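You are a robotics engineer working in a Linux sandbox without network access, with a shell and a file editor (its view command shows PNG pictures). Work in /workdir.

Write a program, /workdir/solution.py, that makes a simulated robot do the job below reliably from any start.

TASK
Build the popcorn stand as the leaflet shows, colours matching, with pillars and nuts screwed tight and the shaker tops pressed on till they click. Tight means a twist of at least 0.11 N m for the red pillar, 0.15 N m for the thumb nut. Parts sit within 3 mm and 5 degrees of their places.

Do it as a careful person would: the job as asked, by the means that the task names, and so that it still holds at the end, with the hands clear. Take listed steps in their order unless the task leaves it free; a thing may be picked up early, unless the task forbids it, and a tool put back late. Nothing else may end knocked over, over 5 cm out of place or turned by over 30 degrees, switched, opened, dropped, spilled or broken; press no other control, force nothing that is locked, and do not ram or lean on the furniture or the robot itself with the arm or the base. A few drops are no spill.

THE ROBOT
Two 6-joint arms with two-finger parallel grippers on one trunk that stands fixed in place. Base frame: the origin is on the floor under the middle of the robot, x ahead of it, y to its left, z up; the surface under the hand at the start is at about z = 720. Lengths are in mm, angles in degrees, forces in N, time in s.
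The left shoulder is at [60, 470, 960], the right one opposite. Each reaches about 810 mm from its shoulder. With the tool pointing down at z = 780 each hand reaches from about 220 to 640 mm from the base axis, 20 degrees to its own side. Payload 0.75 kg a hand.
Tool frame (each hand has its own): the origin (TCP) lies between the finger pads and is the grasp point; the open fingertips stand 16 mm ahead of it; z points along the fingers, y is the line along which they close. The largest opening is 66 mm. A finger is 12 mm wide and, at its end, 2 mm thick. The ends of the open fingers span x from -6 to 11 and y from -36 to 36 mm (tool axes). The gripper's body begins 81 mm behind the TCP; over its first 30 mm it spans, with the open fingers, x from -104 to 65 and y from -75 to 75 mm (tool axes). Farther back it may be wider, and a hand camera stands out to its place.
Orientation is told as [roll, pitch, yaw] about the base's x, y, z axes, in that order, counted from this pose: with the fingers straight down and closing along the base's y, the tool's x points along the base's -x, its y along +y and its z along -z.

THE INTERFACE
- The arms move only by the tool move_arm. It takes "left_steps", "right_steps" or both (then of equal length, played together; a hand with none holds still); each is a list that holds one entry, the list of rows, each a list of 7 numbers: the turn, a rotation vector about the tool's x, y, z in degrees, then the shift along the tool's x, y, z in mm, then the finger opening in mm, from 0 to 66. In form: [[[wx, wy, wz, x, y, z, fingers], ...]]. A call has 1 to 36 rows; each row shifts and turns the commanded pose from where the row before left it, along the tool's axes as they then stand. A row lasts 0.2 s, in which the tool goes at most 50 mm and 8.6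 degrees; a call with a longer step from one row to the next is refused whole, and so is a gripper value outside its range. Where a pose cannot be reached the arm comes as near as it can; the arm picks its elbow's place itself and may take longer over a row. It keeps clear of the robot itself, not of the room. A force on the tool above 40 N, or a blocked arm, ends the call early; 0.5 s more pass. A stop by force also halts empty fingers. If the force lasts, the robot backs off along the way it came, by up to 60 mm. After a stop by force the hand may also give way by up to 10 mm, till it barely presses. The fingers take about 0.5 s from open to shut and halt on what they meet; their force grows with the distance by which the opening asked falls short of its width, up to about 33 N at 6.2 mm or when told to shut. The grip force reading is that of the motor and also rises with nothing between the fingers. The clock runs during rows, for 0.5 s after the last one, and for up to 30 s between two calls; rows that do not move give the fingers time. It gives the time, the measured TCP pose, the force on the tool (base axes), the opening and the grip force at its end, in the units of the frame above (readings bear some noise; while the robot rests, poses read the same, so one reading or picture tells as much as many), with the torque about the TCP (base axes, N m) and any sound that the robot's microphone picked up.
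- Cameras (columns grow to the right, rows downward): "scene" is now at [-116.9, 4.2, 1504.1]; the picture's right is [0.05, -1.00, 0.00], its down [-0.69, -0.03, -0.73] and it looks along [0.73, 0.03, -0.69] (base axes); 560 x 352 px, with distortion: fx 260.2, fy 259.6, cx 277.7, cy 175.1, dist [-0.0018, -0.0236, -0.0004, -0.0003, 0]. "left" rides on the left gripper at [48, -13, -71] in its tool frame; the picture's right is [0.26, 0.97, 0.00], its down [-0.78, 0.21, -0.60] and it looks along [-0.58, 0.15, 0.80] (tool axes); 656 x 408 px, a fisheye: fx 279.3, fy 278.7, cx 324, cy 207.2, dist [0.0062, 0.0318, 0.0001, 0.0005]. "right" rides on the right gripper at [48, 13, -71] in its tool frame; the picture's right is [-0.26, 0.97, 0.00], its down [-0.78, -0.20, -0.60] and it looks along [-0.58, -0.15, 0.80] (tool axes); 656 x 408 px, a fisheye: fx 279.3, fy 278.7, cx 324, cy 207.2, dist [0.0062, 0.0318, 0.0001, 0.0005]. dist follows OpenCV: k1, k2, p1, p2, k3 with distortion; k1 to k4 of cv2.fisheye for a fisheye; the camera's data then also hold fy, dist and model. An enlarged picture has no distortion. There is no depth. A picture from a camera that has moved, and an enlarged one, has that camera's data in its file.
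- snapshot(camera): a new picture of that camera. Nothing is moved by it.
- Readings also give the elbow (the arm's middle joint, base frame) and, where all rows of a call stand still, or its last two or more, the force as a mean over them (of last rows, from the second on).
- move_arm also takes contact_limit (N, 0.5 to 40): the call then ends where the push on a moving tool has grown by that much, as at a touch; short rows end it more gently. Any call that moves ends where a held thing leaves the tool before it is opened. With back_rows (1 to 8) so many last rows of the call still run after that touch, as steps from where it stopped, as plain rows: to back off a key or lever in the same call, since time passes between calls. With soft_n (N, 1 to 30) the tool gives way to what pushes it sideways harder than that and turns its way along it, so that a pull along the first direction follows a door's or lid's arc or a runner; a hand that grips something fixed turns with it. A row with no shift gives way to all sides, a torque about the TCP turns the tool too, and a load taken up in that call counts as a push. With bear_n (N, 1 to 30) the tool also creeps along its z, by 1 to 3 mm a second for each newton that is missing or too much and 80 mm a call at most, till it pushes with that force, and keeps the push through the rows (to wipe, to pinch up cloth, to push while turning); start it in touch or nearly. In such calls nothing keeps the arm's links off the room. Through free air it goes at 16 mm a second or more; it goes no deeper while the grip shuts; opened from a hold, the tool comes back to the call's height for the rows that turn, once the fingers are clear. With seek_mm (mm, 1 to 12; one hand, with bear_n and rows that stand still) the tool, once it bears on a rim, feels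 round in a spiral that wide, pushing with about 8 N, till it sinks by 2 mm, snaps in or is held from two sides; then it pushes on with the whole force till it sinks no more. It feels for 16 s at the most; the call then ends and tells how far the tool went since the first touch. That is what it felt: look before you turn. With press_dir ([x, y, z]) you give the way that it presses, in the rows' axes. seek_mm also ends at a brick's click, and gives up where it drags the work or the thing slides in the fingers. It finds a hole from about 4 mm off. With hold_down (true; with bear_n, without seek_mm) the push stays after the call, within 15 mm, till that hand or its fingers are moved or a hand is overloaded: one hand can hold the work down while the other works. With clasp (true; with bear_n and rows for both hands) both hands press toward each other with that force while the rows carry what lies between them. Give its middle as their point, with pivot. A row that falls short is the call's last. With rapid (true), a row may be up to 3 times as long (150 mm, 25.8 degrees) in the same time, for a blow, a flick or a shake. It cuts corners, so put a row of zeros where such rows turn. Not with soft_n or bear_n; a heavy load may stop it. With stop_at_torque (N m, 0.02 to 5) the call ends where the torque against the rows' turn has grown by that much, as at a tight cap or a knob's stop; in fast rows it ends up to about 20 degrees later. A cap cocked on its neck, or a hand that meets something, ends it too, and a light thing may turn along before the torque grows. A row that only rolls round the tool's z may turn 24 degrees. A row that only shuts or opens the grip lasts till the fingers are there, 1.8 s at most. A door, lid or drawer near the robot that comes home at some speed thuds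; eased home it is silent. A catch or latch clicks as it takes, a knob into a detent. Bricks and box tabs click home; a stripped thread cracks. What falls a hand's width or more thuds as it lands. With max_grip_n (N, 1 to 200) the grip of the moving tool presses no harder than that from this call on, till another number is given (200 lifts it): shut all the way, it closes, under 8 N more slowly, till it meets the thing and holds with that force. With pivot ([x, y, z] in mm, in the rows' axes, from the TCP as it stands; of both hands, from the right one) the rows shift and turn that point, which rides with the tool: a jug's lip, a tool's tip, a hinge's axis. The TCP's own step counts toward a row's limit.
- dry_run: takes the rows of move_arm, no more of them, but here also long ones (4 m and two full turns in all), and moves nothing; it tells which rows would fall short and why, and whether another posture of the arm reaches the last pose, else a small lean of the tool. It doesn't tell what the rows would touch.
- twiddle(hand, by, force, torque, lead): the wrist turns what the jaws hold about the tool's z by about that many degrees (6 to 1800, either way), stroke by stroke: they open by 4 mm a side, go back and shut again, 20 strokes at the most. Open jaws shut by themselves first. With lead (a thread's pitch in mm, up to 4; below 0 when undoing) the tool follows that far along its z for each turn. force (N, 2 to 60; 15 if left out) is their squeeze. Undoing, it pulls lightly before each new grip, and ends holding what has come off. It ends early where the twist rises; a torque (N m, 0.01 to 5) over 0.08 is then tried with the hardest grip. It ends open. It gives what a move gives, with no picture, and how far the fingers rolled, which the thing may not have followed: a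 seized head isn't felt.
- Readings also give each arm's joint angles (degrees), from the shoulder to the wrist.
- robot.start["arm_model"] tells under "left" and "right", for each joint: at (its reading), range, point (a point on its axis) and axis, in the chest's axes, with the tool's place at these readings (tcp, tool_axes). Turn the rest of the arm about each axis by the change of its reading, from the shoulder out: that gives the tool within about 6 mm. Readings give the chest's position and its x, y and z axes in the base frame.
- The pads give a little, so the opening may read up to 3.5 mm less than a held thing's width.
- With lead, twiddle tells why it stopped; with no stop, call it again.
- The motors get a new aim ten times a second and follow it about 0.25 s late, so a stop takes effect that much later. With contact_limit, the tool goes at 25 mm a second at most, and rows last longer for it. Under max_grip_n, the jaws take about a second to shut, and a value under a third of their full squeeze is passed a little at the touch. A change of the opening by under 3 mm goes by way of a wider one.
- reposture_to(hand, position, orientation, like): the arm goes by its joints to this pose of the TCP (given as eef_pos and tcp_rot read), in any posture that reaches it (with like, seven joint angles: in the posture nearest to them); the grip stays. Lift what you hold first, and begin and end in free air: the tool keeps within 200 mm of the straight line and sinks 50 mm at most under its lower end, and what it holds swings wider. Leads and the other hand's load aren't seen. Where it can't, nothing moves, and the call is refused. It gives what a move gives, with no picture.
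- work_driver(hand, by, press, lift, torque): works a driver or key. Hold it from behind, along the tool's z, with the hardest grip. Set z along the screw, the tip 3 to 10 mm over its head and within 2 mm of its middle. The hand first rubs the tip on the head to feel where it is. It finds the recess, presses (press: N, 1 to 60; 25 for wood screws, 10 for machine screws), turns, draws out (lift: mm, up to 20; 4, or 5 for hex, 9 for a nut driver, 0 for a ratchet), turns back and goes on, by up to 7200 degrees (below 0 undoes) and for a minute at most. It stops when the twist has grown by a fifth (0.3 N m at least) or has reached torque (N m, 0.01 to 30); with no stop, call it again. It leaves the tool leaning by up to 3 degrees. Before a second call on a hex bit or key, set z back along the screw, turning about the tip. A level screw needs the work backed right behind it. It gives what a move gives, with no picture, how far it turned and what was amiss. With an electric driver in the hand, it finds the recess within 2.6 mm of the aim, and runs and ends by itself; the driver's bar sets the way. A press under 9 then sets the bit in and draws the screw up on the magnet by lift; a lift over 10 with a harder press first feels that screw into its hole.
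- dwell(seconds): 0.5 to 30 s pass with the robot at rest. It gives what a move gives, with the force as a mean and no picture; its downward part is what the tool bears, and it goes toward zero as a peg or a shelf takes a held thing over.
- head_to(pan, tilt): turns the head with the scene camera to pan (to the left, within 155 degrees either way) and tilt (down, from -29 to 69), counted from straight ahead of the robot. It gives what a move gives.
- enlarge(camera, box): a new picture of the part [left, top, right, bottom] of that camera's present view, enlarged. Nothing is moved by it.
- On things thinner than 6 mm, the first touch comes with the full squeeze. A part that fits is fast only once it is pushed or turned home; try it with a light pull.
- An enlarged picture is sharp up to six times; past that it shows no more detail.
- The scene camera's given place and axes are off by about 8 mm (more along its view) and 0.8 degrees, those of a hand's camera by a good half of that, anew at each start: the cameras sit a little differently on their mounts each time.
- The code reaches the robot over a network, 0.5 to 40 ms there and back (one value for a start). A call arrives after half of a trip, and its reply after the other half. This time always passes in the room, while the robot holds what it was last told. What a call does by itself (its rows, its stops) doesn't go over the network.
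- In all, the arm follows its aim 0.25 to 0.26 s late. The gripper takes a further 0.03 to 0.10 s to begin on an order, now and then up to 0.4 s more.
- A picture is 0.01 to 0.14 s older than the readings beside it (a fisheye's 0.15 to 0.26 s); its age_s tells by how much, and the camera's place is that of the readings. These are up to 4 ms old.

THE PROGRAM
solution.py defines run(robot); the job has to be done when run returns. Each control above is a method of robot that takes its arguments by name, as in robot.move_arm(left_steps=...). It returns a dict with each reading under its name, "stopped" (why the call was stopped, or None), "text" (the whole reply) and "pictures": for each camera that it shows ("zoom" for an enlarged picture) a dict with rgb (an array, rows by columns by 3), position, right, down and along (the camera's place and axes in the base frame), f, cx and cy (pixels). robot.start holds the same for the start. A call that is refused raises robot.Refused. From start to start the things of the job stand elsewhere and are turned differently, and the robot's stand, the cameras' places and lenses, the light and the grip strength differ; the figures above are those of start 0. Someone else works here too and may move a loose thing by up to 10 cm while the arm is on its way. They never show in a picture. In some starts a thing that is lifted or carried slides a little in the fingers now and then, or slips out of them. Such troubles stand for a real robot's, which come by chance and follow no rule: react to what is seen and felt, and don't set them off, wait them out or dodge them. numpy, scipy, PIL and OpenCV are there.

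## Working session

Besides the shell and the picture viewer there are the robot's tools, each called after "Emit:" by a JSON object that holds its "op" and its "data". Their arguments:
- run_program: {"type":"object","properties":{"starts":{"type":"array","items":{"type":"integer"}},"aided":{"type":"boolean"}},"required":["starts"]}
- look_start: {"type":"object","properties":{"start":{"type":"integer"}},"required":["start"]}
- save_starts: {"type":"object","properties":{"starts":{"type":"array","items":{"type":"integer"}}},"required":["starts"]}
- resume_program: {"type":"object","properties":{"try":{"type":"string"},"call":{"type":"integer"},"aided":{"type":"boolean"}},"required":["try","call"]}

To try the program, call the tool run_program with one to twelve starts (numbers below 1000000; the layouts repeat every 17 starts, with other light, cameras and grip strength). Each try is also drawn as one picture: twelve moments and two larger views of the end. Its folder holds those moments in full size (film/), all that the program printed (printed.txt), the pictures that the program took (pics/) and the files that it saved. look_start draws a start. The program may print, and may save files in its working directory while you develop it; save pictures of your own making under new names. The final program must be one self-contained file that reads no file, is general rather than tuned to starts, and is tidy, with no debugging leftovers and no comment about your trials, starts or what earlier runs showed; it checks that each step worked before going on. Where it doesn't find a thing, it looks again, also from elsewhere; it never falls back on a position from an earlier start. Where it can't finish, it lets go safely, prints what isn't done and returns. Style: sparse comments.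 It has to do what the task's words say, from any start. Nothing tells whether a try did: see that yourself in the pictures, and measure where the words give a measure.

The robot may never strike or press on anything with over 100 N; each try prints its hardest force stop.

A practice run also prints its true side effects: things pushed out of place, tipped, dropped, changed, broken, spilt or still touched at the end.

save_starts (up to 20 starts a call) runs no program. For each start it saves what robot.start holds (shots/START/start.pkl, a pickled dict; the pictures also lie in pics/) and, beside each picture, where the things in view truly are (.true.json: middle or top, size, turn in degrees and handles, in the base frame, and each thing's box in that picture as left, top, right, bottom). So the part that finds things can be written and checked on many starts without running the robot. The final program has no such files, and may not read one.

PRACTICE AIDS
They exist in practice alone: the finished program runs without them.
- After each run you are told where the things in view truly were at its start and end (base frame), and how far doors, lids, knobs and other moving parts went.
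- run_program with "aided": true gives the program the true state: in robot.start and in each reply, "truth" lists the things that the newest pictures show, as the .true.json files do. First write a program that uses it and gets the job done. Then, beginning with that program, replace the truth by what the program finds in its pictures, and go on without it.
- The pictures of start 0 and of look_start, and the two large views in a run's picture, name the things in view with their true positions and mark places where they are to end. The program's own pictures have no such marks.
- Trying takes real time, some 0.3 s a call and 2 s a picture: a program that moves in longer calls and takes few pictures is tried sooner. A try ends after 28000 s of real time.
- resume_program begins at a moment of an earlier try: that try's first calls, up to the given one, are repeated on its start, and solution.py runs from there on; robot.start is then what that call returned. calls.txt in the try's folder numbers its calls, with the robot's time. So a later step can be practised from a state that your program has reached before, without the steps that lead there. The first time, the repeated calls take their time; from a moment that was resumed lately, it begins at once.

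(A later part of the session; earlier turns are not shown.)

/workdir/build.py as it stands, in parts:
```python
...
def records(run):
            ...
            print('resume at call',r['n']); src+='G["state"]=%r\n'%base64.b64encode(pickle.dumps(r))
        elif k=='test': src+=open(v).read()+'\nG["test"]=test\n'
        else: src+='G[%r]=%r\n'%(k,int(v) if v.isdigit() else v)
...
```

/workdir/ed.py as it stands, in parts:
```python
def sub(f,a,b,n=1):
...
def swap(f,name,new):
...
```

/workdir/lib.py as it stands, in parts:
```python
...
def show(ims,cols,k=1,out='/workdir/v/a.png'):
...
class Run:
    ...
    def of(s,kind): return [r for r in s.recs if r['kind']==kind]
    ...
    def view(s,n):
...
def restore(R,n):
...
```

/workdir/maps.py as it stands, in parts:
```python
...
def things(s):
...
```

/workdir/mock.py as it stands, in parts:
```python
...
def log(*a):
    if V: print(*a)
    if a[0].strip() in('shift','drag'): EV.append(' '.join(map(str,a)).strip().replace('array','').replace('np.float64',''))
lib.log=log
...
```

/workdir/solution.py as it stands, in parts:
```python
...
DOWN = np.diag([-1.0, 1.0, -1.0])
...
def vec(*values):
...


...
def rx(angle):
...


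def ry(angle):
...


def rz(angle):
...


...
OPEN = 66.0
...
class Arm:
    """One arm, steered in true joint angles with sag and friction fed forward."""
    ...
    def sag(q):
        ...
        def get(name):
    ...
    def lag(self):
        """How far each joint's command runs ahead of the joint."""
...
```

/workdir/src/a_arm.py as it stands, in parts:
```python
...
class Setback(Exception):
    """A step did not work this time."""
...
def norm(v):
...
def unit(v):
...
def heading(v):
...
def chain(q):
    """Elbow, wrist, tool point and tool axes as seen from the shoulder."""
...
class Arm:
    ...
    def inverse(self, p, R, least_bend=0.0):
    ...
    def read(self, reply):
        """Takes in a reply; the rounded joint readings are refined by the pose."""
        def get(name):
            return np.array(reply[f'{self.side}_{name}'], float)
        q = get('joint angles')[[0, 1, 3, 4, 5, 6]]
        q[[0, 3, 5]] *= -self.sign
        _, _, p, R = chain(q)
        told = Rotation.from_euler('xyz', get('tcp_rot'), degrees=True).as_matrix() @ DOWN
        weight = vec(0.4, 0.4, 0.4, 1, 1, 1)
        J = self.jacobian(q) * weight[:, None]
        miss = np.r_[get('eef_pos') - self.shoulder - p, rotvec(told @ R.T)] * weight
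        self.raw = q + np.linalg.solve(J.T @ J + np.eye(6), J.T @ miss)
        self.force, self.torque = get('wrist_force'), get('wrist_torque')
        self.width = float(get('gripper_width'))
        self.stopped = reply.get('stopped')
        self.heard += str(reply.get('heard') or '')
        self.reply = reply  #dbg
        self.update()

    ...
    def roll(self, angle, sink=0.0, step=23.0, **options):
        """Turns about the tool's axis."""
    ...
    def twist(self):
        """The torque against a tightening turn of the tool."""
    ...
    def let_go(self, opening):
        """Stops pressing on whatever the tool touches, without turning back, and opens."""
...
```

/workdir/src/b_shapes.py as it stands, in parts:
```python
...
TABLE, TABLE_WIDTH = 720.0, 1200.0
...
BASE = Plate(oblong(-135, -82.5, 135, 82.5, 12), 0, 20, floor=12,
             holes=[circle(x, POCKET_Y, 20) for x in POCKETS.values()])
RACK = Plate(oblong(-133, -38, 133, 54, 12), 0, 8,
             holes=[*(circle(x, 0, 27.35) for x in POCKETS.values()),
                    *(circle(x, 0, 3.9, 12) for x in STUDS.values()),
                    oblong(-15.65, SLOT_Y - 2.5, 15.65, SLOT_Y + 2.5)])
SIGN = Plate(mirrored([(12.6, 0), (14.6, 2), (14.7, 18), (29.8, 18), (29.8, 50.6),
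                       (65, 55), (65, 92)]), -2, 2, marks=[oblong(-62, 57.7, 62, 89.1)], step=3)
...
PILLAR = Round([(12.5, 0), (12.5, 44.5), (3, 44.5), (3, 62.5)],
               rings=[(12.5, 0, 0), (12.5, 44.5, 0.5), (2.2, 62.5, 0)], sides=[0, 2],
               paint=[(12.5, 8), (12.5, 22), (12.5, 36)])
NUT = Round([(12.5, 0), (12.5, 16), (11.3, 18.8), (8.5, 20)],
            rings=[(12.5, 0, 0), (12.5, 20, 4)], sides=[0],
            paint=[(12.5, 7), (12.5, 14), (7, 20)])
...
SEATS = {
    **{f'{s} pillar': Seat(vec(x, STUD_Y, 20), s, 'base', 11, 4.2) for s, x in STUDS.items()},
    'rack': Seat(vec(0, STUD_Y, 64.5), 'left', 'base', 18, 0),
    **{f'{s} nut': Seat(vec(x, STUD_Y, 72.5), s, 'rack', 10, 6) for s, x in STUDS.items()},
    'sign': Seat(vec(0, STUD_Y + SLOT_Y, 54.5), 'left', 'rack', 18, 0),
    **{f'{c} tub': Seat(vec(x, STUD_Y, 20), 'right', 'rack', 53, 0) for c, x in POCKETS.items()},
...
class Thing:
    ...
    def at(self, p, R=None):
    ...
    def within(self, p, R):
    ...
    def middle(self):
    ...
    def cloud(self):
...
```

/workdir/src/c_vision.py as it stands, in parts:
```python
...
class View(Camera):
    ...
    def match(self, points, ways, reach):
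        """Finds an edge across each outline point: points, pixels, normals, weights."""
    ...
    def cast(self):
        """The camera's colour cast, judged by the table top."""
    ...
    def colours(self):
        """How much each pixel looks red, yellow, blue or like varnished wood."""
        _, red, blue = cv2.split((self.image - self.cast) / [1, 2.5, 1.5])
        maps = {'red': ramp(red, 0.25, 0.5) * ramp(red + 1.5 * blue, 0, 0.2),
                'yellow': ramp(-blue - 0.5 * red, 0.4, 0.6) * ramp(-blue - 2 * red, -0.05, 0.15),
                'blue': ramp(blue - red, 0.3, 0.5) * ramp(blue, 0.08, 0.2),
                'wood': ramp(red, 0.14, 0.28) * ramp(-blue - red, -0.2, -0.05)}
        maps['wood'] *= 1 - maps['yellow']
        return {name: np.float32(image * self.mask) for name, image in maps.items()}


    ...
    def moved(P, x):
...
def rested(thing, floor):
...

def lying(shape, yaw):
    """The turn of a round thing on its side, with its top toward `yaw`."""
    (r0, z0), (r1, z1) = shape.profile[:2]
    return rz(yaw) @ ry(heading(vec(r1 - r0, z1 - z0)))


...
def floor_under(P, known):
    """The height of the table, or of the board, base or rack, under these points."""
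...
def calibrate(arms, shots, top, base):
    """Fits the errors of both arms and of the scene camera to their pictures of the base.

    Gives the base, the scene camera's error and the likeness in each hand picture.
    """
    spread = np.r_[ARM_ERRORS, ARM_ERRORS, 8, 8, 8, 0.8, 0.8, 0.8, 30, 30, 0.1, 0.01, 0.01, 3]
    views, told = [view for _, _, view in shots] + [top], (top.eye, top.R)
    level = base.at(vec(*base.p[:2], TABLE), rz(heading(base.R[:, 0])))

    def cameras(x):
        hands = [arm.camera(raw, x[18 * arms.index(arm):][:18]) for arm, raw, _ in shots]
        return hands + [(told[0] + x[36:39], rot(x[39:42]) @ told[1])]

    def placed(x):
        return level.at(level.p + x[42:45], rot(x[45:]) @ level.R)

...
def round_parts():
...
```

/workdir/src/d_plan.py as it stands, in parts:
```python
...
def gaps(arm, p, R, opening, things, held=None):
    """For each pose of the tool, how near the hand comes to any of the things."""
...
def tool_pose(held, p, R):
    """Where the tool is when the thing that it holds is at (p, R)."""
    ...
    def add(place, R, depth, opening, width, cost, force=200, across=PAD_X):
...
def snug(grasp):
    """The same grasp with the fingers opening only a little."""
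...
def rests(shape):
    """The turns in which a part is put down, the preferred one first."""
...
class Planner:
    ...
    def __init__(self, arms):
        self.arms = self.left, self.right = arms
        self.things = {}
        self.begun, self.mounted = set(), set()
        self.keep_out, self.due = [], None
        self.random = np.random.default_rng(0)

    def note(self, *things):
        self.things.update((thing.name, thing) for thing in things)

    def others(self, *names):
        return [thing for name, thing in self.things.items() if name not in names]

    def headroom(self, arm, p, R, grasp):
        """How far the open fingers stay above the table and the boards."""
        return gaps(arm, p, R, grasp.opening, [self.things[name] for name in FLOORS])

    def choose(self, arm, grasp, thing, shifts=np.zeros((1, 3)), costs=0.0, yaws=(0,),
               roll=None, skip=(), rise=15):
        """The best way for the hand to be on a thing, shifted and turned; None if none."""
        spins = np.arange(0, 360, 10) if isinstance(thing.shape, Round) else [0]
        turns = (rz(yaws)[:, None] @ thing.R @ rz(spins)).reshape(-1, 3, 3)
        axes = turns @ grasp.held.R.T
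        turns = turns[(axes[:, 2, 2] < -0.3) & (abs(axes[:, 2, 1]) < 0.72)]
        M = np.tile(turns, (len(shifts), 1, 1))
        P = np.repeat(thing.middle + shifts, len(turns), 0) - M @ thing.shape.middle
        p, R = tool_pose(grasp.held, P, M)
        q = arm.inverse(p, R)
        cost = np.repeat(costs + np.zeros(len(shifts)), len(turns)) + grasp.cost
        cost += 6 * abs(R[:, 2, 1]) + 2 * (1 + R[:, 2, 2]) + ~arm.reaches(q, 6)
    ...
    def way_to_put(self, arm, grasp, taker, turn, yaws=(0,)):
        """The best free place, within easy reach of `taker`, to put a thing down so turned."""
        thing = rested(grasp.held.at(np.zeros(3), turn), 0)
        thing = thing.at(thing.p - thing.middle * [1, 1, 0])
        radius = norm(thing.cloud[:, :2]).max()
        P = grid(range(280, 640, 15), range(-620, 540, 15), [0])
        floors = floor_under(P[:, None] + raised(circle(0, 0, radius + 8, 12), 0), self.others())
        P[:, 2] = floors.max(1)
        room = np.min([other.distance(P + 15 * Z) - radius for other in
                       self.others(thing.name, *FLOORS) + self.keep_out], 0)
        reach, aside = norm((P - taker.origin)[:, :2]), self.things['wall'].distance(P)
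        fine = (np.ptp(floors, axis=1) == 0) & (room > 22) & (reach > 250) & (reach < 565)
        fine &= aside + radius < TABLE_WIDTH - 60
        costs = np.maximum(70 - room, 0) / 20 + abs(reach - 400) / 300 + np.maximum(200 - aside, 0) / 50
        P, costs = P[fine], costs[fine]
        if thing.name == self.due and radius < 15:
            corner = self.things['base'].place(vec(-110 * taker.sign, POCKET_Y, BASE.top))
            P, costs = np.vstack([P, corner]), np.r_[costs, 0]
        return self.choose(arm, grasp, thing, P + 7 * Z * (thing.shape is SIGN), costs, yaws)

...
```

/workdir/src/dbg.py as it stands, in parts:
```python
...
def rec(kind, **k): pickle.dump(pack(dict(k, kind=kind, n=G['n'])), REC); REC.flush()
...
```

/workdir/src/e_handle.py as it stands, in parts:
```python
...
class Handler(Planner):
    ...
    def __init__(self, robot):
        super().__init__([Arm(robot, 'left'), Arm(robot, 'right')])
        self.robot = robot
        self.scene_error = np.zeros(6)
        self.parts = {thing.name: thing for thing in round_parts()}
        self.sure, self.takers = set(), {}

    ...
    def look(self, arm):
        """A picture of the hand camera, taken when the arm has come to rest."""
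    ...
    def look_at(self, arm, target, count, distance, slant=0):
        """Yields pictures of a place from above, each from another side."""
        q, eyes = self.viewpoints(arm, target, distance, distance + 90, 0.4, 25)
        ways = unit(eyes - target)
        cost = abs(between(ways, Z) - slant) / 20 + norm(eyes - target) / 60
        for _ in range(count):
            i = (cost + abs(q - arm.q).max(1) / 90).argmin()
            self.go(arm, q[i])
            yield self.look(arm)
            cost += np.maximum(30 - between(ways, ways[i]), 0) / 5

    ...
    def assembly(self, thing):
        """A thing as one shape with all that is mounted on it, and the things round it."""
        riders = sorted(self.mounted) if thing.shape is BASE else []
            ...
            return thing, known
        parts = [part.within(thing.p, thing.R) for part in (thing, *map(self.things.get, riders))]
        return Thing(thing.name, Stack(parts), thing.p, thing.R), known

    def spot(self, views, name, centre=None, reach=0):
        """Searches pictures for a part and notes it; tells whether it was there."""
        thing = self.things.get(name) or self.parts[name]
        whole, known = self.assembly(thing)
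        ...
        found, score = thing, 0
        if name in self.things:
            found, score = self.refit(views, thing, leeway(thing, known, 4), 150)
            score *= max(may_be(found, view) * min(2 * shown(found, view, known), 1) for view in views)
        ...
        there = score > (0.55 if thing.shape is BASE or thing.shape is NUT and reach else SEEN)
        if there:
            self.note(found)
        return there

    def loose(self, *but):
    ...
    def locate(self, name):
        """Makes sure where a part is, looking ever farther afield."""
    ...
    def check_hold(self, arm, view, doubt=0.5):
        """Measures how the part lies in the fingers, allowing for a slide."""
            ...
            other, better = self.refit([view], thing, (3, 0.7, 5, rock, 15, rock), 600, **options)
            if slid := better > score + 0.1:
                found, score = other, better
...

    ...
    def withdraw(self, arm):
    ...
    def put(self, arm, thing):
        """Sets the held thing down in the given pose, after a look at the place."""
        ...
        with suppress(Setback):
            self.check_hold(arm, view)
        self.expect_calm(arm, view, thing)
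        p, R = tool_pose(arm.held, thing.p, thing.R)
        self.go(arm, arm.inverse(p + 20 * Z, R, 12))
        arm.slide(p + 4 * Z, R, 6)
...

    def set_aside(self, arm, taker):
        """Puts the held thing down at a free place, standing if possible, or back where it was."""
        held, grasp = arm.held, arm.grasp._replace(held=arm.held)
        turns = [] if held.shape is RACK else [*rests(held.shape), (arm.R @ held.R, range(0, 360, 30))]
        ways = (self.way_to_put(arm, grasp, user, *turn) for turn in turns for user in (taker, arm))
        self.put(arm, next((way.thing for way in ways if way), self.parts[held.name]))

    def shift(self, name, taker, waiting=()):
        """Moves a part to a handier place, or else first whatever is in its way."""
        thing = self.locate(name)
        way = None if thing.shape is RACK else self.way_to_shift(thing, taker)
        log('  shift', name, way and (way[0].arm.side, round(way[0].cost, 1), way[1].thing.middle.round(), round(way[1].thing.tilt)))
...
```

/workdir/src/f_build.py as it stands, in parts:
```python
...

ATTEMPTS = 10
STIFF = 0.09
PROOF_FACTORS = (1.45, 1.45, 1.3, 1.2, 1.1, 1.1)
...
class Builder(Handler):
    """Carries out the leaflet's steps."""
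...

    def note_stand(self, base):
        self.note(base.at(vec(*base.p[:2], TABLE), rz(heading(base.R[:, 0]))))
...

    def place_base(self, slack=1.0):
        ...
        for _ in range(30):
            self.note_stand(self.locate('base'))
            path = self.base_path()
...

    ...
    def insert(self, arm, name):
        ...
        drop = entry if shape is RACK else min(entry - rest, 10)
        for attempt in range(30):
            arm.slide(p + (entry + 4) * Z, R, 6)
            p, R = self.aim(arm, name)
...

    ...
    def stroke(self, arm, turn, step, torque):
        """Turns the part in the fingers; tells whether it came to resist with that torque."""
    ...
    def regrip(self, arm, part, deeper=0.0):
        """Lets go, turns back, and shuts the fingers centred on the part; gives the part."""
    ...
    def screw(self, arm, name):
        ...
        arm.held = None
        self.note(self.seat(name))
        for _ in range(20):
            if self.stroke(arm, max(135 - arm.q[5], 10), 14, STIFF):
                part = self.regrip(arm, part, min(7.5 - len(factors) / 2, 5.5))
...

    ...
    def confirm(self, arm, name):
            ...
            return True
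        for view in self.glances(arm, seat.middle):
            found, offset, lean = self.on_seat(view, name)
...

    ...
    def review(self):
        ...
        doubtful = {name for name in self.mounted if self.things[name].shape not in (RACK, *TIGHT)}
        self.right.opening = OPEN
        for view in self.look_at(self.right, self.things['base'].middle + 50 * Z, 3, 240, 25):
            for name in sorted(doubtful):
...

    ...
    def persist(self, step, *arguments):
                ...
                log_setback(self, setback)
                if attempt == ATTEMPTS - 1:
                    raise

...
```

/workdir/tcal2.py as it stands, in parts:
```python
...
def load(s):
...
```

```bash
cd /workdir && export OMP_NUM_THREADS=1 OPENBLAS_NUM_THREADS=1 && python - <<'E'
from lib import *
R=Run('040_start1006')
for m in R.of('move'):
    if 1398<=m['n']<=1406 or 1424<=m['n']<=1430: print(m['n'],m['raw'].round(1),(m['aim']+Arm.sag(m['raw'])-m['raw']).round(1),m['p'].round(1))
B=restore(R,1399); m=[m for m in R.of('move') if m['n']==1399][0]
for t in B.others():
    g=gaps(B.right,m['p'][None],m['R'][None],58,[t])[0]
    if g<40: print(t.name,round(g,1))
el,wr,_,_=chain(m['raw']+B.right.errors[:6]); print(el+B.right.origin,wr+B.right.origin)
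for t in R.by[1397]['truth']: print(t['name'],t['centre'],end='; ')
print([(t.name,t.middle.round()) for t in B.loose()])
show([R.view(1397).rgb,R.view(1423).rgb],2,0.8)
E
```

```text
1398 [ 15.4  61.5  53.   10.7  17.7 -16.4] [ 0.1  1.1 -0.8 -0.6  0.4  0.8] [ 740.7 -273.6  784.6]
1399 [ 15.6  68.8  39.3   7.9  22.8 -13.4] [ 0.1  2.9 -1.6 -0.2  0.9  0.6] [ 763.8 -266.2  781.5]
1400 [ 15.6  68.8  39.1   7.1  22.9 -12.3] [ 0.1  3.  -1.  -0.3  0.1  0.5] [ 764.5 -267.   782.2]
1401 [ 15.6  68.8  39.    6.1  22.6 -11.1] [ 0.1  3.  -0.9  0.3  0.4 -0.2] [ 765.9 -268.3  783.3]
1402 [ 15.6  68.8  39.    6.1  22.6 -11.1] [ 0.   3.  -0.9  0.6  0.8 -0.3] [ 765.8 -268.2  783.2]
1403 [ 15.6  68.8  39.4   7.2  22.6 -11.5] [ 0.1  3.  -1.4 -0.4  0.8  0.1] [ 763.5 -267.2  779.7]
1404 [ 15.6  68.8  39.2   6.1  22.7 -11. ] [ 0.1  2.9 -0.9  0.4 -0.  -0.3] [ 764.9 -268.5  781.6]
1405 [ 15.6  68.8  39.1   6.1  22.3 -11. ] [ 0.1  3.  -0.8  0.6  0.5 -0.5] [ 766.1 -268.3  783.1]
1406 [ 15.6  68.7  39.2   6.5  22.3 -11.4] [ 0.   0.9 -0.9 -0.1  0.5 -0.1] [ 765.8 -267.8  783.6]
1424 [ 15.5  59.3  60.4  19.1   7.7 -24.4] [ 0.1  0.9 -0.4  0.6  0.4 -0.4] [ 736.2 -273.9  784.2]
1425 [ 15.5  67.   48.2  13.4  12.3 -18.3] [-0.2  1.3 -0.8  0.6  0.3 -0.5] [ 756.9 -268.3  765.9]
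1426 [ 15.5  67.1  48.   12.9  11.7 -17.7] [-0.1  1.2 -0.4  1.3 -0.2 -1.2] [ 758.4 -268.9  766.6]
1427 [ 15.5  67.2  48.   12.9  11.5 -17.8] [-0.1  1.2 -0.4  1.4  0.  -1.3] [ 758.5 -269.   765.4]
1428 [ 15.5  67.3  48.   13.8  11.5 -18.4] [-0.1  1.2 -0.3  0.5  0.4 -0.8] [ 758.  -268.4  764.2]
1429 [ 15.5  67.4  48.   12.7  11.7 -17.6] [-0.1  1.1 -0.3  1.3  0.4 -1.4] [ 757.7 -269.1  763.3]
1430 [ 15.5  67.4  47.9  13.2  12.  -18.1] [-0.1  1.1 -0.2  0.8  0.  -0.9] [ 757.3 -268.9  762.8]
leaflet 2.0
prop 10.2
blue shaker 7.8
[ 353.58 -392.02 1016.58] [ 628.43 -315.99  923.41]
popcorn stand base [315.0, -16.0, 736.0]; tub rack [345.0, -18.0, 788.0]; popcorn sign [378.0, -21.0, 820.0]; blue striped popcorn tub [341.0, 48.0, 783.0]; salt shaker [770.0, -264.0, 753.0]; yellow striped popcorn tub [337.0, -18.0, 783.0]; cheese shaker [613.0, -344.0, 762.0]; red striped popcorn tub [334.0, -83.0, 783.0]; chilli shaker [649.0, -84.0, 753.0]; thumb nut [344.0, 101.0, 802.0]; red pillar [329.0, -136.0, 771.0]; thumb nut [329.0, -136.0, 802.0]; blue shaker top [513.0, -392.0, 737.0]; yellow shaker top [349.0, -300.0, 728.0]; red shaker top [420.0, -433.0, 734.0]; green parts board [550.0, -305.0, 724.0]; [('blue shaker', array([ 764., -269.,  754.])), ('yellow shaker', array([ 606., -347.,  765.])), ('red shaker', array([644., -88., 752.])), ('red top', array([ 414., -431.,  736.])), ('yellow top', array([ 340., -305.,  726.])), ('blue top', array([ 507., -396.,  738.]))]
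```

View /workdir/v/a.png

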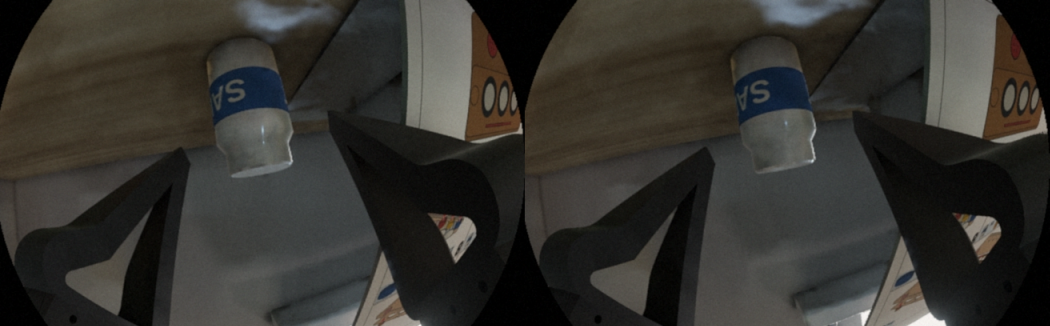

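```bash
cd /workdir && export OMP_NUM_THREADS=1 OPENBLAS_NUM_THREADS=1 && python - <<'E'
from lib import *
for d in sorted(glob.glob('runs/040*')+glob.glob('runs/036*')):
    if not os.path.exists(d+'/rec.pkl'): continue
    recs=list(records(d[5:])); cal=[r for r in recs if r['kind']=='cal']
    if not cal: continue
    o=[]
    for side,e in zip(('left','right'),cal[-1]['errors']):
        M=[m for m in recs if m['kind']=='move' and m['side']==side]
        m=max(M,key=lambda m:m['aim'][1]); top=max(m['raw'][1] for m in M)
        o.append('%s off %.2f max raw %.1f true %.1f aim %.1f lag %.1f n%d'%(side[0],e[1],top,top+e[1],m['aim'][1],(m['aim']+Arm.sag(m['raw'])-m['raw'])[1],m['n']))
    print(d[5:],' | '.join(o))
S=pickle.load(open('/workdir/runs/025_start46/d.pkl','rb'))['start']
print([j['range'] for j in S['arm_model']['right']['joints']] if 'joints' in S['arm_model']['right'] else str(S['arm_model']['right'])[:900])
E
```

```text
036_start51 l off 1.05 max raw 65.5 true 66.5 aim 65.1 lag 1.0 n306 | r off 0.27 max raw 67.7 true 68.0 aim 67.2 lag 1.0 n769
036_start54 l off -0.39 max raw 68.3 true 67.9 aim 67.6 lag 0.9 n292 | r off 0.03 max raw 64.0 true 64.1 aim 63.2 lag 0.9 n143
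036_start55 l off -0.56 max raw 68.4 true 67.9 aim 68.1 lag 1.3 n753 | r off -0.10 max raw 67.4 true 67.3 aim 66.8 lag 0.9 n1368
036_start56 l off 0.40 max raw 57.9 true 58.3 aim 57.2 lag 1.1 n522 | r off -0.04 max raw 67.4 true 67.4 aim 66.4 lag 0.5 n117
036_start57 l off 0.05 max raw 69.5 true 69.5 aim 68.5 lag 0.9 n220 | r off -0.64 max raw 54.6 true 53.9 aim 54.1 lag 0.9 n54
036_start59 l off -0.28 max raw 68.9 true 68.6 aim 68.2 lag 1.1 n333 | r off -0.41 max raw 68.0 true 67.6 aim 67.7 lag 1.8 n958
036_start60 l off 0.32 max raw 68.3 true 68.6 aim 68.0 lag 1.2 n1163 | r off 0.12 max raw 69.3 true 69.5 aim 68.9 lag 1.1 n923
036_start62 l off -0.24 max raw 68.4 true 68.1 aim 68.3 lag 1.3 n301 | r off -0.43 max raw 66.9 true 66.4 aim 66.6 lag 1.7 n107
036_start63 l off 0.16 max raw 68.4 true 68.6 aim 68.0 lag 1.0 n553 | r off 0.32 max raw 66.7 true 67.0 aim 65.9 lag 0.9 n1198
036_start7 l off -0.57 max raw 65.7 true 65.1 aim 65.3 lag 1.3 n301 | r off -0.47 max raw 66.6 true 66.2 aim 65.7 lag 0.6 n120
040_start1005 l off 0.38 max raw 66.0 true 66.4 aim 65.2 lag 0.7 n211 | r off 0.09 max raw 68.5 true 68.6 aim 67.8 lag 0.6 n168
040_start1006 l off -0.29 max raw 70.4 true 70.1 aim 70.4 lag 1.7 n931 | r off 0.26 max raw 68.8 true 69.1 aim 70.3 lag 3.0 n1403
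040_start1008 l off 0.58 max raw 69.9 true 70.5 aim 69.1 lag 0.6 n682 | r off -0.08 max raw 63.0 true 62.9 aim 62.2 lag 0.6 n1386
040_start1009 l off -0.04 max raw 57.4 true 57.4 aim 56.6 lag 0.7 n16 | r off -0.28 max raw 56.9 true 56.6 aim 56.9 lag 1.6 n74
040_start1013 l off -0.49 max raw 63.3 true 62.9 aim 63.2 lag 1.4 n388 | r off -0.47 max raw 67.9 true 67.4 aim 67.2 lag 0.9 n202
040_start1016 l off 0.28 max raw 59.8 true 60.1 aim 58.2 lag -0.2 n947 | r off 0.03 max raw 66.8 true 66.8 aim 66.0 lag 1.0 n1298
040_start1017 l off -0.04 max raw 64.8 true 64.8 aim 64.5 lag 1.3 n290 | r off -0.45 max raw 68.8 true 68.3 aim 68.7 lag 1.4 n149
040_start1018 l off -0.72 max raw 66.7 true 66.0 aim 65.5 lag 0.4 n370 | r off 0.64 max raw 62.2 true 62.8 aim 61.4 lag 0.9 n235
040_start1019 l off -0.02 max raw 58.0 true 58.0 aim 57.0 lag 0.4 n36 | r off 0.15 max raw 68.1 true 68.3 aim 67.7 lag 1.0 n1399
{'at': [39.71, 3.31, 0.0, 88.6, 0.17, 88.93, 39.5], 'range': [[-175.0, 175.0], [-104.0, 70.0], [0.0, 0.0], [2.0, 178.0], [-175.0, 175.0], [-105.0, 126.0], [-175.0, 175.0]], 'point': [[60.0, -470.0, -48.1], [60.0, -470.0, 0.0], [60.0, -470.0, 0.0], [119.1, -420.9, 296.1], [272.9, -293.2, 289.4], [349.8, -229.4, 286.0], [348.4, -230.1, 181.3]], 'axis': [[0.0, 0.0, 1.0], [-0.6389, 0.7693, 0.0], [0.0, 0.0, 0.0], [-0.6389, 0.7693, 0.0], [0.7689, 0.6385, -0.0334], [-0.6388, 0.7694, 0.003], [-0.0133, -0.0071, -0.9999]], 'slides': [False, False, False, False, False, False, False], 'tcp': [347.2, -230.8, 86.3], 'tool_axes': [[-0.9999, -0.0026, 0.0125], [-0.0027, 1.0, -0.007], [-0.0125, -0.0071, -0.9999]]}
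```

```bash
cd /workdir && export OMP_NUM_THREADS=1 OPENBLAS_NUM_THREADS=1 && python - <<'E'
from lib import *
R=Run('040_start1006'); B=restore(R,940); A=B.right
for r in (540,550,560,565,570,575,580,585,590):
    print(r,[ (A.inverse(vec(*(A.origin[:2]+r*unit(vec(1,1))),z),DOWN)-A.errors[:6])[1:3].round(1) for z in (738,757,800,850)])
print(B.left.origin,B.right.origin)
E
grep -h "shift right nut\|shift right pillar" runs/040*/log.txt runs/036*/log.txt | sed 's/np.float64//; s/array//' | sort | uniq -c; cat mock.py
```

```text
540 [array([54.5, 65.1]), array([52.4, 65.3]), array([48.1, 64.9]), array([44. , 62.5])]
550 [array([56.6, 60.7]), array([54.5, 61. ]), array([50.3, 60.5]), array([46.4, 58. ])]
560 [array([58.9, 56. ]), array([56.8, 56.2]), array([52.7, 55.7]), array([49., 53.])]
565 [array([60.2, 53.4]), array([58.1, 53.7]), array([54. , 53.2]), array([50.4, 50.3])]
570 [array([61.5, 50.7]), array([59.4, 51. ]), array([55.4, 50.4]), array([51.9, 47.4])]
575 [array([62.9, 47.8]), array([60.9, 48.1]), array([56.9, 47.5]), array([53.6, 44.2])]
580 [array([64.5, 44.6]), array([62.4, 45. ]), array([58.5, 44.3]), array([55.4, 40.7])]
585 [array([66.2, 41.1]), array([64.1, 41.5]), array([60.3, 40.8]), array([57.4, 36.7])]
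590 [array([68.1, 37.2]), array([66. , 37.6]), array([62.3, 36.8]), array([59.8, 32. ])]
[ 59.52 472.11 965.  ] [  63.06 -472.37  964.76]
      1   shift right nut ('left', (0.5), ([ 257., -123.,  750.]), 0)
      1   shift right nut ('left', (2.1), ([460., -80., 730.]), 0)
      4   shift right nut ('left', (2.2), ([460., -80., 730.]), 0)
      2   shift right nut ('left', (2.4), ([460., -80., 730.]), 0)
      1   shift right nut ('left', (2.5), ([460., -80., 730.]), 0)
      1   shift right nut ('left', (2.6), ([460., -80., 730.]), 0)
      1   shift right nut ('left', (4.1), ([445., 370., 730.]), 0)
      1   shift right nut ('left', (5.0), ([ 266., -129.,  750.]), 0)
      2   shift right nut ('right', (0.0), ([ 280., -275.,  730.]), 0)
      1   shift right nut ('right', (0.0), ([ 370., -395.,  730.]), 0)
      1   shift right nut ('right', (0.0), ([ 385., -395.,  730.]), 0)
      1   shift right nut ('right', (0.2), ([ 520., -320.,  739.]), 0)
      1   shift right nut ('right', (1.1), ([ 280., -275.,  730.]), 0)
      1   shift right nut ('right', (1.1), ([ 520., -320.,  739.]), 0)
      1   shift right nut ('right', (1.2), ([ 280., -275.,  730.]), 0)
      1   shift right nut ('right', (3.5), ([ 595., -395.,  739.]), 0)
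      1   shift right nut ('right', (6.1), ([ 505., -215.,  739.]), 0)
      9   shift right nut None
      1   shift right pillar ('left', (0.4), ([ 263., -127.,  771.]), 0)
      1   shift right pillar ('left', (0.6), ([ 256., -140.,  771.]), 0)
      1   shift right pillar ('left', (0.6), ([ 271., -134.,  771.]), 0)
      1   shift right pillar ('left', (0.6), ([ 277., -136.,  771.]), 0)
      1   shift right pillar ('left', (0.7), ([ 268., -132.,  771.]), 0)
      1   shift right pillar ('left', (0.7), ([ 271., -134.,  771.]), 0)
      1   shift right pillar ('left', (0.7), ([ 272., -138.,  771.]), 0)
      1   shift right pillar ('left', (0.7), ([ 275., -134.,  771.]), 0)
      1   shift right pillar ('left', (0.8), ([ 260., -137.,  771.]), 0)
      1   shift right pillar ('left', (0.8), ([ 265., -137.,  771.]), 0)
      1   shift right pillar ('left', (1.4), ([ 260., -140.,  771.]), 0)
      1   shift right pillar ('left', (3.2), ([ 264., -139.,  771.]), 0)
      1   shift right pillar ('left', (3.8), ([ 267., -138.,  771.]), 0)
      1   shift right pillar ('left', (4.0), ([ 273., -135.,  771.]), 0)
      1   shift right pillar ('left', (4.0), ([355., 235., 732.]), 90)
      1   shift right pillar ('left', (8.2), ([263.,  81., 771.]), 0)
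      1   shift right pillar ('right', (0.5), ([ 430., -410.,  760.]), 0)
      1   shift right pillar ('right', (0.6), ([ 475., -395.,  760.]), 0)
      1   shift right pillar ('right', (0.7), ([ 430., -410.,  760.]), 0)
      1   shift right pillar None
"ideal robot + perfect vision: planner feasibility on the layouts"
from tfind import *
import lib
V='-v' in sys.argv
EV=[]
def log(*a):
    if V: print(*a)
    if a[0].strip() in('shift','drag'): EV.append(' '.join(map(str,a)).strip().replace('array','').replace('np.float64',''))
lib.log=log
for k in 'log_step log_view log_spot log_fit log_calibration'.split(): setattr(lib,k,lambda *a:None)
def sb(B,e):
    import traceback
    fr=[f for f,_ in traceback.walk_tb(e.__traceback__)]; x=''
    if 'free way' in str(e):
        l=fr[-1].f_locals; i=(l['gap']-l['wanted']).argmin(); A=l['arm']; p,R=A.forward(l['path'][i:i+1])
        x=(i,len(l['up']),len(l['over']),len(l['path']),p[0].round(),l['gap'][i].round(),l['wanted'][i].round(),min(l['solids'],key=lambda t:gaps(A,p,R,max(A.opening,A.width),[t],A.held)).name)
    EV.append('SETBACK %s %s %s'%(e,'>'.join(f.f_code.co_name for f in fr[1:]),' '.join(map(str,x))))
lib.log_setback=sb
START=pickle.load(open('runs/025_start46/d.pkl','rb'))['start']
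class Rob:
    start=START
    class Refused(Exception): pass
def send(A,aims,**o):
    for aim in aims:
        A.aim=np.array(aim); A.raw=A.aim.copy(); A.update(); B.rows+=1
        if not A.reaches(A.q,-1.01): EV.append('UNREACH %s %s %s'%(sys._getframe(3).f_code.co_name,A.held and A.held.name,A.q.round())); break
    B.rows+=2.5; A.stopped=None
    A.width=A.opening or B.w; return True
Arm.send=send; Arm.anchor=lambda A:None; Arm.sag=staticmethod(lambda q:np.zeros(6)); lib.FRICTION=np.full(6,1e-6)
def lower(A,p,R,step=0,push=0): A.slide(p+(2 if push!=10 and step!=4 else 4)*Z,R); return 0
Arm.lower=lower
class M(Builder):
    rows=0
    def look(s,arm): return None
    def spot(s,views,name,*a):
        s.note(s.things.get(name) or s.parts[name]); return True
    def refit(s,views,thing,*a,**k): return thing,1
    def grip(s,way): s.w=way.grasp.width; Builder.grip(s,way)
    def screw(s,arm,name): s.push_home(arm,name)
    def get_bearings(s): pass
    def survey(s):
        for A in s.arms: s.park(A)
    def review(s): s.straighten(s.left)
Arm.clicked=lambda A:True; lib.may_be=lib.likeness=lambda *a:1; real_shown=shown
def layout(L):
    s=34+L; v=top_view(s); T=true_things(L); out=fixtures(v,s); out[0].name='base'
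    for th in round_parts():
        c=sorted([x for x in T if TN[' '.join([th.colour,th.name.split()[-1]])] in x['name']],key=lambda x:-x['centre'][1])
        i=int(th.name.startswith('right'))
        if i>=len(c):
            sg=out[2].p; c.append(dict(centre=[sg[0]+62,sg[1]+10,730] if L!=8 else [700,-330,728],tilt=0)); print('   hidden',th.name)
        t=c[i]; R=np.eye(3)
        if t['tilt']>60:
            R=max((lying(th.shape,y) for y in range(0,360,6)),key=lambda R:fit(th.at(vec(*t['centre'])-R@th.shape.middle,R),[v],(2,2,1,1,1,2),tries=0)[1])
        elif t['tilt']>8:
            R=max((rz(y)@ry(t['tilt']) for y in range(0,360,10)),key=lambda R:min(o.distance(th.at(vec(*t['centre'])-R@th.shape.middle,R).cloud).min() for o in out if o.name!='table'))
        out.append(th.at(vec(*t['centre'])-R@th.shape.middle,R))
    return out
for L in map(int,[a for a in sys.argv[1:] if a!='-v']):
    EV.clear(); lib.shown=real_shown; things=layout(L); lib.shown=lambda *a:0
    B=M(Rob()); B.note(*things); B.sure.add('base'); t=time.time()
    for A in B.arms: B.park(A)
    try: B.build()
    except Setback as e: EV.append('FAILED')
    print('L',L,'cpu',round(time.time()-t),'robot',round(B.rows*.2))
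    for e in dict.fromkeys(EV): print('    ',e)
```

```bash
cd /workdir && export OMP_NUM_THREADS=1 OPENBLAS_NUM_THREADS=1 && python - <<'E'
from ed import *
# memory
sub('c',"_, red, blue = cv2.split((self.image - self.cast) / [1, 2.5, 1.5])",
 "red, blue = ((self.image[..., i] - float(self.cast[i])) / k for i, k in ((1, 2.5), (2, 1.5)))")
sub('c',"return {name: np.float32(image * self.mask) for name, image in maps.items()}",
 "return {name: np.multiply(image, self.mask, out=image) for name, image in maps.items()}")
# riders
swap('d','note','''
    def note(self, *things):
        """Notes where things are; the base lies level and takes along what is on it."""
        for thing in things:
            if thing.shape is BASE:
                self.things['base'] = levelled(thing)
                self.note(*map(self.seat, self.begun & set(self.things)))
            else:
                self.things[thing.name] = thing

    def last_seen(self, name):
        return self.things.get(name) or self.parts[name]

    def on_base(self, name):
        """A part of the finished stand, in the frame of the base."""
        thing = self.last_seen(name)
        return thing.at(SEATS[name].place, rx(90 * (thing.shape is SIGN)))

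    def seat(self, name):
        base = self.last_seen('base')
        return self.on_base(name).moved(base.p, base.R)
''')
sub('d',"""        self.things = {}
""","""        self.things, self.parts = {}, {thing.name: thing for thing in round_parts()}
""")
sub('e',"""        self.parts = {thing.name: thing for thing in round_parts()}
""","")
sub('e',"self.things.get(name) or self.parts[name]","self.last_seen(name)",0)
sub('d',"corner = self.things['base']","corner = self.last_seen('base')")
swap('f','seat','');swap('f','note_stand','')
sub('f',"self.note_stand(self.locate('base'))","self.locate('base')")
sub('f',"note_stand(","note(",0)
sub('c','''def lying(shape''','''def levelled(plate):
    return plate.at(vec(*plate.p[:2], TABLE), rz(heading(plate.R[:, 0])))


def lying(shape''')
sub('c',"level = base.at(vec(*base.p[:2], TABLE), rz(heading(base.R[:, 0])))","level = levelled(base)")
sub('e',"parts = [part.within(thing.p, thing.R) for part in (thing, *map(self.things.get, riders))]","parts = [thing.within(thing.p, thing.R), *map(self.on_base, riders)]")
sub('e',"""        if name in self.things:
            found, score = self.refit""","""        if name in self.things or isinstance(thing.shape, Plate):
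            found, score = self.refit""")
sub('e',"""        if there:
            self.note(found)
""","""        if there:
            self.note(rested(found, max(floor_under(found.cloud, known).min(), found.cloud[:, 2].min())))
""")
sub('e',"""        ways = unit(eyes - target)
""","""        ways = unit(eyes - target)
        arm.opening = arm.opening if arm.held else OPEN
""")
sub('f',"""        self.right.opening = OPEN
""","")
swap('f','glances','''
    def glances(self, arm, seat):
        """Yields a picture from where the hand is, if that will do, and then from other sides."""
        if norm(arm.p - seat.middle) < 150 and seat.shape is not SIGN:
            yield self.look(arm)
        yield from self.look_at(arm, seat.middle, 2, 190, 25)
''')
sub('f',"self.glances(arm, seat.middle)","self.glances(arm, seat)")
sub('d',"(reach < 565)","(reach < 578)")
E
grep -n "things\['base'\]" src/[a-f]_*.py; grep -h "check_hold" runs/040*/log.txt runs/036*/log.txt | python -c "
import sys,re
L=[re.match(r'\s*fit (\d+) check_hold ([a-z ]+) (\d\.\d+) d \[(.*?)\] r \[(.*?)\](.*)',l).groups() for l in sys.stdin]
import collections
n=0
for a,b in zip(L,L[1:]):
    if a[0]==b[0]:
        n+=1
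        if float(b[2])>float(a[2])+0.06 or float(a[2])<0.45: print(a[0],a[1],a[2],b[2],'d',*b[3].split(),'r',*b[4].split(),'|',' '.join(a[5].split()),'|',' '.join(b[5].split()))
print(len(L),n)
" | cut -c1-170 | awk 'NR<=70'
```

```text
src/d_plan.py:104:                self.things['base'] = levelled(thing)
src/d_plan.py:273:        base, yaw = self.things['base'], heading(self.things['base'].R[:, 0])
src/f_build.py:90:        base, score = self.refit([view], self.things['base'], (3, 3, 1, 0.3, 0.3, 1), 250,
src/f_build.py:96:        level, guide = self.things['base'], self.things[SEATS[name].guide]
src/f_build.py:122:        scatter = self.things['base'].R * ([0.2, 0.4, 0] if shape is SIGN else [0.4, 0.4, 0])
src/f_build.py:169:        seat, base = self.seat(part.name), self.things['base']
src/f_build.py:276:        for view in self.look_at(self.right, self.things['base'].middle + 50 * Z, 3, 240, 25):
634 right nut 0.76 0.90 d -1.4 1.2 1.3 r -4.4 -3.6 0. | ERR [ 1.3 0.8 -1.7] tilt 0 | ERR [ 0.1 1.8 -0.1] tilt 0
1083 blue shaker 0.35 0.91 d 1.6 -0.3 -12. r 0. -2.1 0. | ERR [-2.6 3.2 13.7] tilt 3 | ERR [-1.3 2.9 1.8] tilt 3
207 left pillar 0.67 0.75 d -1.1 0.7 -3.1 r 0.6 0.1 -0. | ERR [-7.3 -0.7 0.7] tilt 1 | ERR [-7.8 -0.1 0.4] tilt 1
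925 right nut 0.70 0.94 d -0.9 2.2 1.8 r 0.4 0.2 0. | ERR [-5.1 -6.8 -2.1] tilt 1 | ERR [-6.1 -5.2 -0.5] tilt 1
1170 sign 0.64 0.92 d 0.7 -0.1 0.4 r 0.3 5.9 0. | ERR [-0.8 -2.9 0. ] tilt 4 yaw -0.2 | ERR [-1.3 -2.9 0.8] tilt 4 yaw -0.2
1363 red tub 0.70 0.77 d 0.2 -0.1 1.5 r 0.5 -0. -0.2 | ERR [-3.5 -1.7 -1.3] tilt 0 | ERR [-3.5 -2.1 -0.3] tilt 0
1745 red top 0.60 0.74 d 1.1 -0.2 2.6 r -0.1 -2.3 0. | ERR [-4.4 -2.9 -0.3] tilt 2 | ERR [-3.7 -3. 1.8] tilt 2
1748 red top 0.71 0.79 d -0.8 0.2 -1.8 r 0.1 0.1 -0. | ERR [-4.2 -3.5 2.4] tilt 1 | ERR [-4.9 -3.4 0.7] tilt 1
988 yellow tub 0.56 0.66 d 0.6 -0.1 -1.4 r -0.4 -0.9 0. | ERR [ 2.2 -2.1 -0.2] tilt 1 | ERR [ 2.9 -1.9 -1.7] tilt 1
1426 yellow top 0.79 0.92 d 0.2 0. -0.8 r 1. 2.4 -0. | ERR [ 0.5 -2.6 0.1] tilt 3 | ERR [ 0.2 -2.5 -0.5] tilt 3
1470 red top 0.80 0.88 d -0.2 0. 0.6 r -1.3 1.6 0. | ERR [ 0.1 -4.1 0.5] tilt 1 | ERR [-0. -4. 0.9] tilt 1
355 left pillar 0.73 0.83 d -0.3 -0.2 0.5 r -0.1 -0.7 -0. | ERR [-0.6 3.6 -1.7] tilt 1 | ERR [-0.9 3.4 -1.3] tilt 1
1096 blue shaker 0.75 0.91 d -0.5 -0. 0.6 r 0.3 -1.8 -0. | ERR [ 5.7 -1.6 0.9] tilt 2 | ERR [ 5.1 -1.6 1.6] tilt 2
1254 yellow top 0.76 0.87 d 0.5 0. -0.3 r 1.4 3.1 -0. | ERR [ 4.3 -0.9 0.8] tilt 4 | ERR [ 4.3 -0.9 0.6] tilt 4
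267 left pillar 0.68 0.78 d -0.2 1.5 -2.3 r -1.1 0.1 0. | ERR [10.5 4.2 -0.6] tilt 0 | ERR [10.3 5.4 -2.8] tilt 0
815 right nut 0.52 0.67 d -5.5 -0.8 4.5 r 6.6 -41.2 0.2 | ERR [11.9 2.6 1.8] tilt 1 | ERR [6.4 1.7 6.5] tilt 1
819 right nut 0.26 0.53 d -8.3 -1.8 -5.6 r 0.8 -5.1 -0. | ERR [10.1 0.9 8.8] tilt 40 | ERR [ 1.6 -0.9 3.2] tilt 40
831 right nut 0.55 0.62 d -1.6 -0.2 -0.5 r 0.1 -0.6 0. | ERR [ 1.7 -0.6 3.3] tilt 46 | ERR [ 0.4 -0.5 2.9] tilt 46
1186 red tub 0.79 0.86 d 0. -0.1 -0.7 r 0.4 0. -0.2 | ERR [-1. 1.9 -0.3] tilt 1 | ERR [-0.9 1.7 -1.1] tilt 1
943 sign 0.74 0.96 d 0.1 0.1 0.2 r 0.2 4.1 -0.1 | ERR [ 2.9 -1.3 1.4] tilt 1 yaw -0.4 | ERR [ 2.6 -1.3 2.1] tilt 1 yaw -0.5
1077 yellow tub 0.72 0.81 d -0.3 -0.2 -0.6 r 0.7 0.3 -0.5 | ERR [ 1.5 -0.8 -1.7] tilt 2 | ERR [ 1.4 -1. -2. ] tilt 2
1080 yellow tub 0.69 0.77 d -0.4 -0.4 0.6 r 0.8 0.2 -0.6 | ERR [ 0.8 -1. -1.3] tilt 2 | ERR [ 0.6 -1.3 -0.8] tilt 2
771 sign 0.55 0.93 d 6.5 -0.3 -2.3 r 0.7 5.7 -0. | ERR [-7.4 -4.4 -1.6] tilt 6 yaw -0.0 | ERR [-2.7 -4.6 0.2] tilt 6 yaw -0.1
928 red tub 0.74 0.88 d 2.8 0.3 3. r -0.4 0.1 0.5 | ERR [-0.4 -1.6 1.7] tilt 1 | ERR [ 1.9 -1.3 2.7] tilt 1
1040 blue shaker 0.73 0.86 d -0.6 0.1 0.9 r 0.2 -1.7 -0. | ERR [ 1.3 -0.1 -0.3] tilt 1 | ERR [ 0.7 -0. 0.4] tilt 1
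741 right nut 0.58 0.66 d 0.5 -0.1 0.6 r 0. -0.1 0. | ERR [-3.7 -1.3 -0.6] tilt 1 | ERR [-3.4 -1.4 -0.2] tilt 1
1038 215
```

```bash
cd /workdir && export OMP_NUM_THREADS=1 OPENBLAS_NUM_THREADS=1 && python - <<'E'
from ed import *
sub('e',"if slid := better > score + 0.1:","if slid := better - score > 0.08 + norm(other.cloud - thing.cloud).max() / 100:")
sub('f',"""        self.check_hold(arm, view)
        seat, R""","""        self.check_hold(arm, view)
        if isinstance(arm.held.shape, Round) and arm.held.tilt < 166:
            raise Setback(f'the {name} has swung round in the fingers')
        seat, R""")
sub('f',"for attempt in range(30):\n            arm.slide","for attempt in range(16):\n            arm.slide")
swap('e','set_aside','''
    def set_aside(self, arm, taker):
        """Puts the held thing down at a free place, standing if possible, or back where it was."""
        held = arm.held
        turns = [] if held.shape is RACK else [*rests(held.shape), (arm.R @ held.R, range(0, 360, 30))]
        holds = [arm.grasp._replace(held=held.at(held.p, ry(lean) @ held.R)) for lean in (0, -3, 3)]
        for turn, user, hold in product(turns, (taker, arm), holds):
            if way := self.way_to_put(arm, hold, user, *turn):
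                return self.put(arm, held.moved(*tool_pose(hold.held, way.thing.p, way.thing.R)))
        return self.put(arm, self.parts[held.name])
''')
sub('a',"        self.stopped = reply.get('stopped')\n","        self.stopped, self.clock = reply.get('stopped'), reply['t']\n")
sub('f',"ATTEMPTS = 10\n","ATTEMPTS, PATIENCE = 10, 3600\n")
sub('f',"if attempt == ATTEMPTS - 1:","if attempt == ATTEMPTS - 1 or attempt > 1 and max(arm.clock for arm in self.arms) > PATIENCE:")
sub('f',"""        self.note(self.seat(name))
        for _ in range(20):""","""        self.note(self.seat(name))
        self.sure.discard('base')
        for _ in range(20):""")
sub('f',"self.things['base'].middle + 50 * Z","self.locate('base').middle + 50 * Z")
E
grep -h "insert" runs/040*/log.txt runs/036*/log.txt | grep -v "<" | awk '{for(i=1;i<=NF;i++) if($i ~ /^\[/){k=$(i-1); n=$(i-2); break}} {if(k==0&&pn!="")print pn,pk+1; pn=n;pk=k}' | sort | uniq -c | awk '{a[$2]=a[$2]" "$3"x"$1} END{for(k in a)print k,a[k]}'; cat mockall.sh; (timeout 550 bash mockall.sh 2>&1 | grep -v "drag\| shift" | cut -c1-200)
```

```text
tub  1x33
pillar  1x33 2x2 3x1
nut  1x29 2x2 30x1
top  1x33
shaker  1x33
rack  1x15 3x1 4x1 8x1
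sign  1x9 2x1 3x1
export OMP_NUM_THREADS=1 OPENBLAS_NUM_THREADS=1; python mock.py 0 1 2 3 4 5 6 7 >/tmp/a.txt 2>&1 & python mock.py 8 9 10 11 12 13 14 15 16 >/tmp/b.txt 2>&1; wait; cat /tmp/a.txt /tmp/b.txt | grep -e SETBACK -e FAILED -e UNREACH -e "^L" -e Error -e "line " | tr -d "()[]'" | tr -s ' ' | sed 's/\.,/,/g' | cut -c1-180
L 0 cpu 54 robot 588
L 1 cpu 25 robot 594
L 2 cpu 41 robot 613
L 3 cpu 33 robot 657
L 4 cpu 50 robot 702
L 5 cpu 33 robot 618
 UNREACH travel None -8. 71. 23. -13. 109. -8.
L 6 cpu 25 robot 595
L 7 cpu 33 robot 612
L 8 cpu 73 robot 552
 SETBACK the blue top cannot be reached mount>fetch>shift>make_room 
 FAILED
L 9 cpu 36 robot 627
 UNREACH withdraw None -5. 71. 30. 35. 124. 43.
L 10 cpu 26 robot 616
L 11 cpu 29 robot 602
L 12 cpu 40 robot 628
L 13 cpu 46 robot 667
L 14 cpu 21 robot 558
L 15 cpu 39 robot 613
L 16 cpu 27 robot 610
```

```bash
cd /workdir && export OMP_NUM_THREADS=1 OPENBLAS_NUM_THREADS=1 && python - <<'E'
from ed import *
sub('build.py',"        elif k=='test':","        elif k=='patch': src+=open(v).read()\n        elif k=='test':")
E
cat > tq2.py <<'E'

def probe(B, arm, name, tag):
    r = B.robot.snapshot(camera=arm.side)
    T = r.get('truth', [])
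    c = [t for t in T if name.split()[1] in t['name'] and norm(vec(*t['centre'][:2]) - arm.p[:2]) < 40]
    b = [t for t in T if 'base' in t['name']]; k = [t for t in T if 'rack' in t['name']]
    rec('probe', name=name, tag=tag, q6=arm.raw[5], lag=arm.lag(), T=arm.twist(), w=arm.width, F=arm.reply[arm.side + '_grasp_force'], p=arm.p,
        part=c[0] if c else None, base=b[0] if b else None, rack=k[0] if k else None, heard=arm.heard, stopped=arm.stopped)
def screw(self, arm, name):
    part = arm.held.moved(arm.p, arm.R)
    arm.held = None
    self.note(self.seat(name))
    self.sure.discard('base')
    done = 0
    for _ in range(20):
        q = arm.q[5]
        stiff = self.stroke(arm, max(135 - arm.q[5], 10), 14, STIFF)
        done += arm.q[5] - q
        if stiff and done > (1300 if part.shape is PILLAR else 2000): break
        part = self.regrip(arm, part)
        if done < 300: probe(self, arm, name, 'first')
    for k in range(2):
        part = self.regrip(arm, part, 4.5 + k)
        p0 = arm.p
        probe(self, arm, name, 'grip')
        for turn in [4] * (22 if part.shape is NUT else 8) + ([-4] * 4 + [4] * 7) * (part.shape is NUT and k == 1):
            ok = arm.roll(turn, 0)
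            probe(self, arm, name, turn)
            if not ok or arm.twist() > 0.6 or norm(arm.p - p0) > 9 or 'crack' in arm.heard: break
        if 'crack' in arm.heard: break
    self.fast.add(name)
    arm.let_go(snug(arm.grasp).opening)
    self.withdraw(arm)
Builder.screw = screw
E
python build.py dev most=14 patch=tq2.py && python -c "import solution" && rm -f log.txt rec.pkl
```

```text
2191 lines
```

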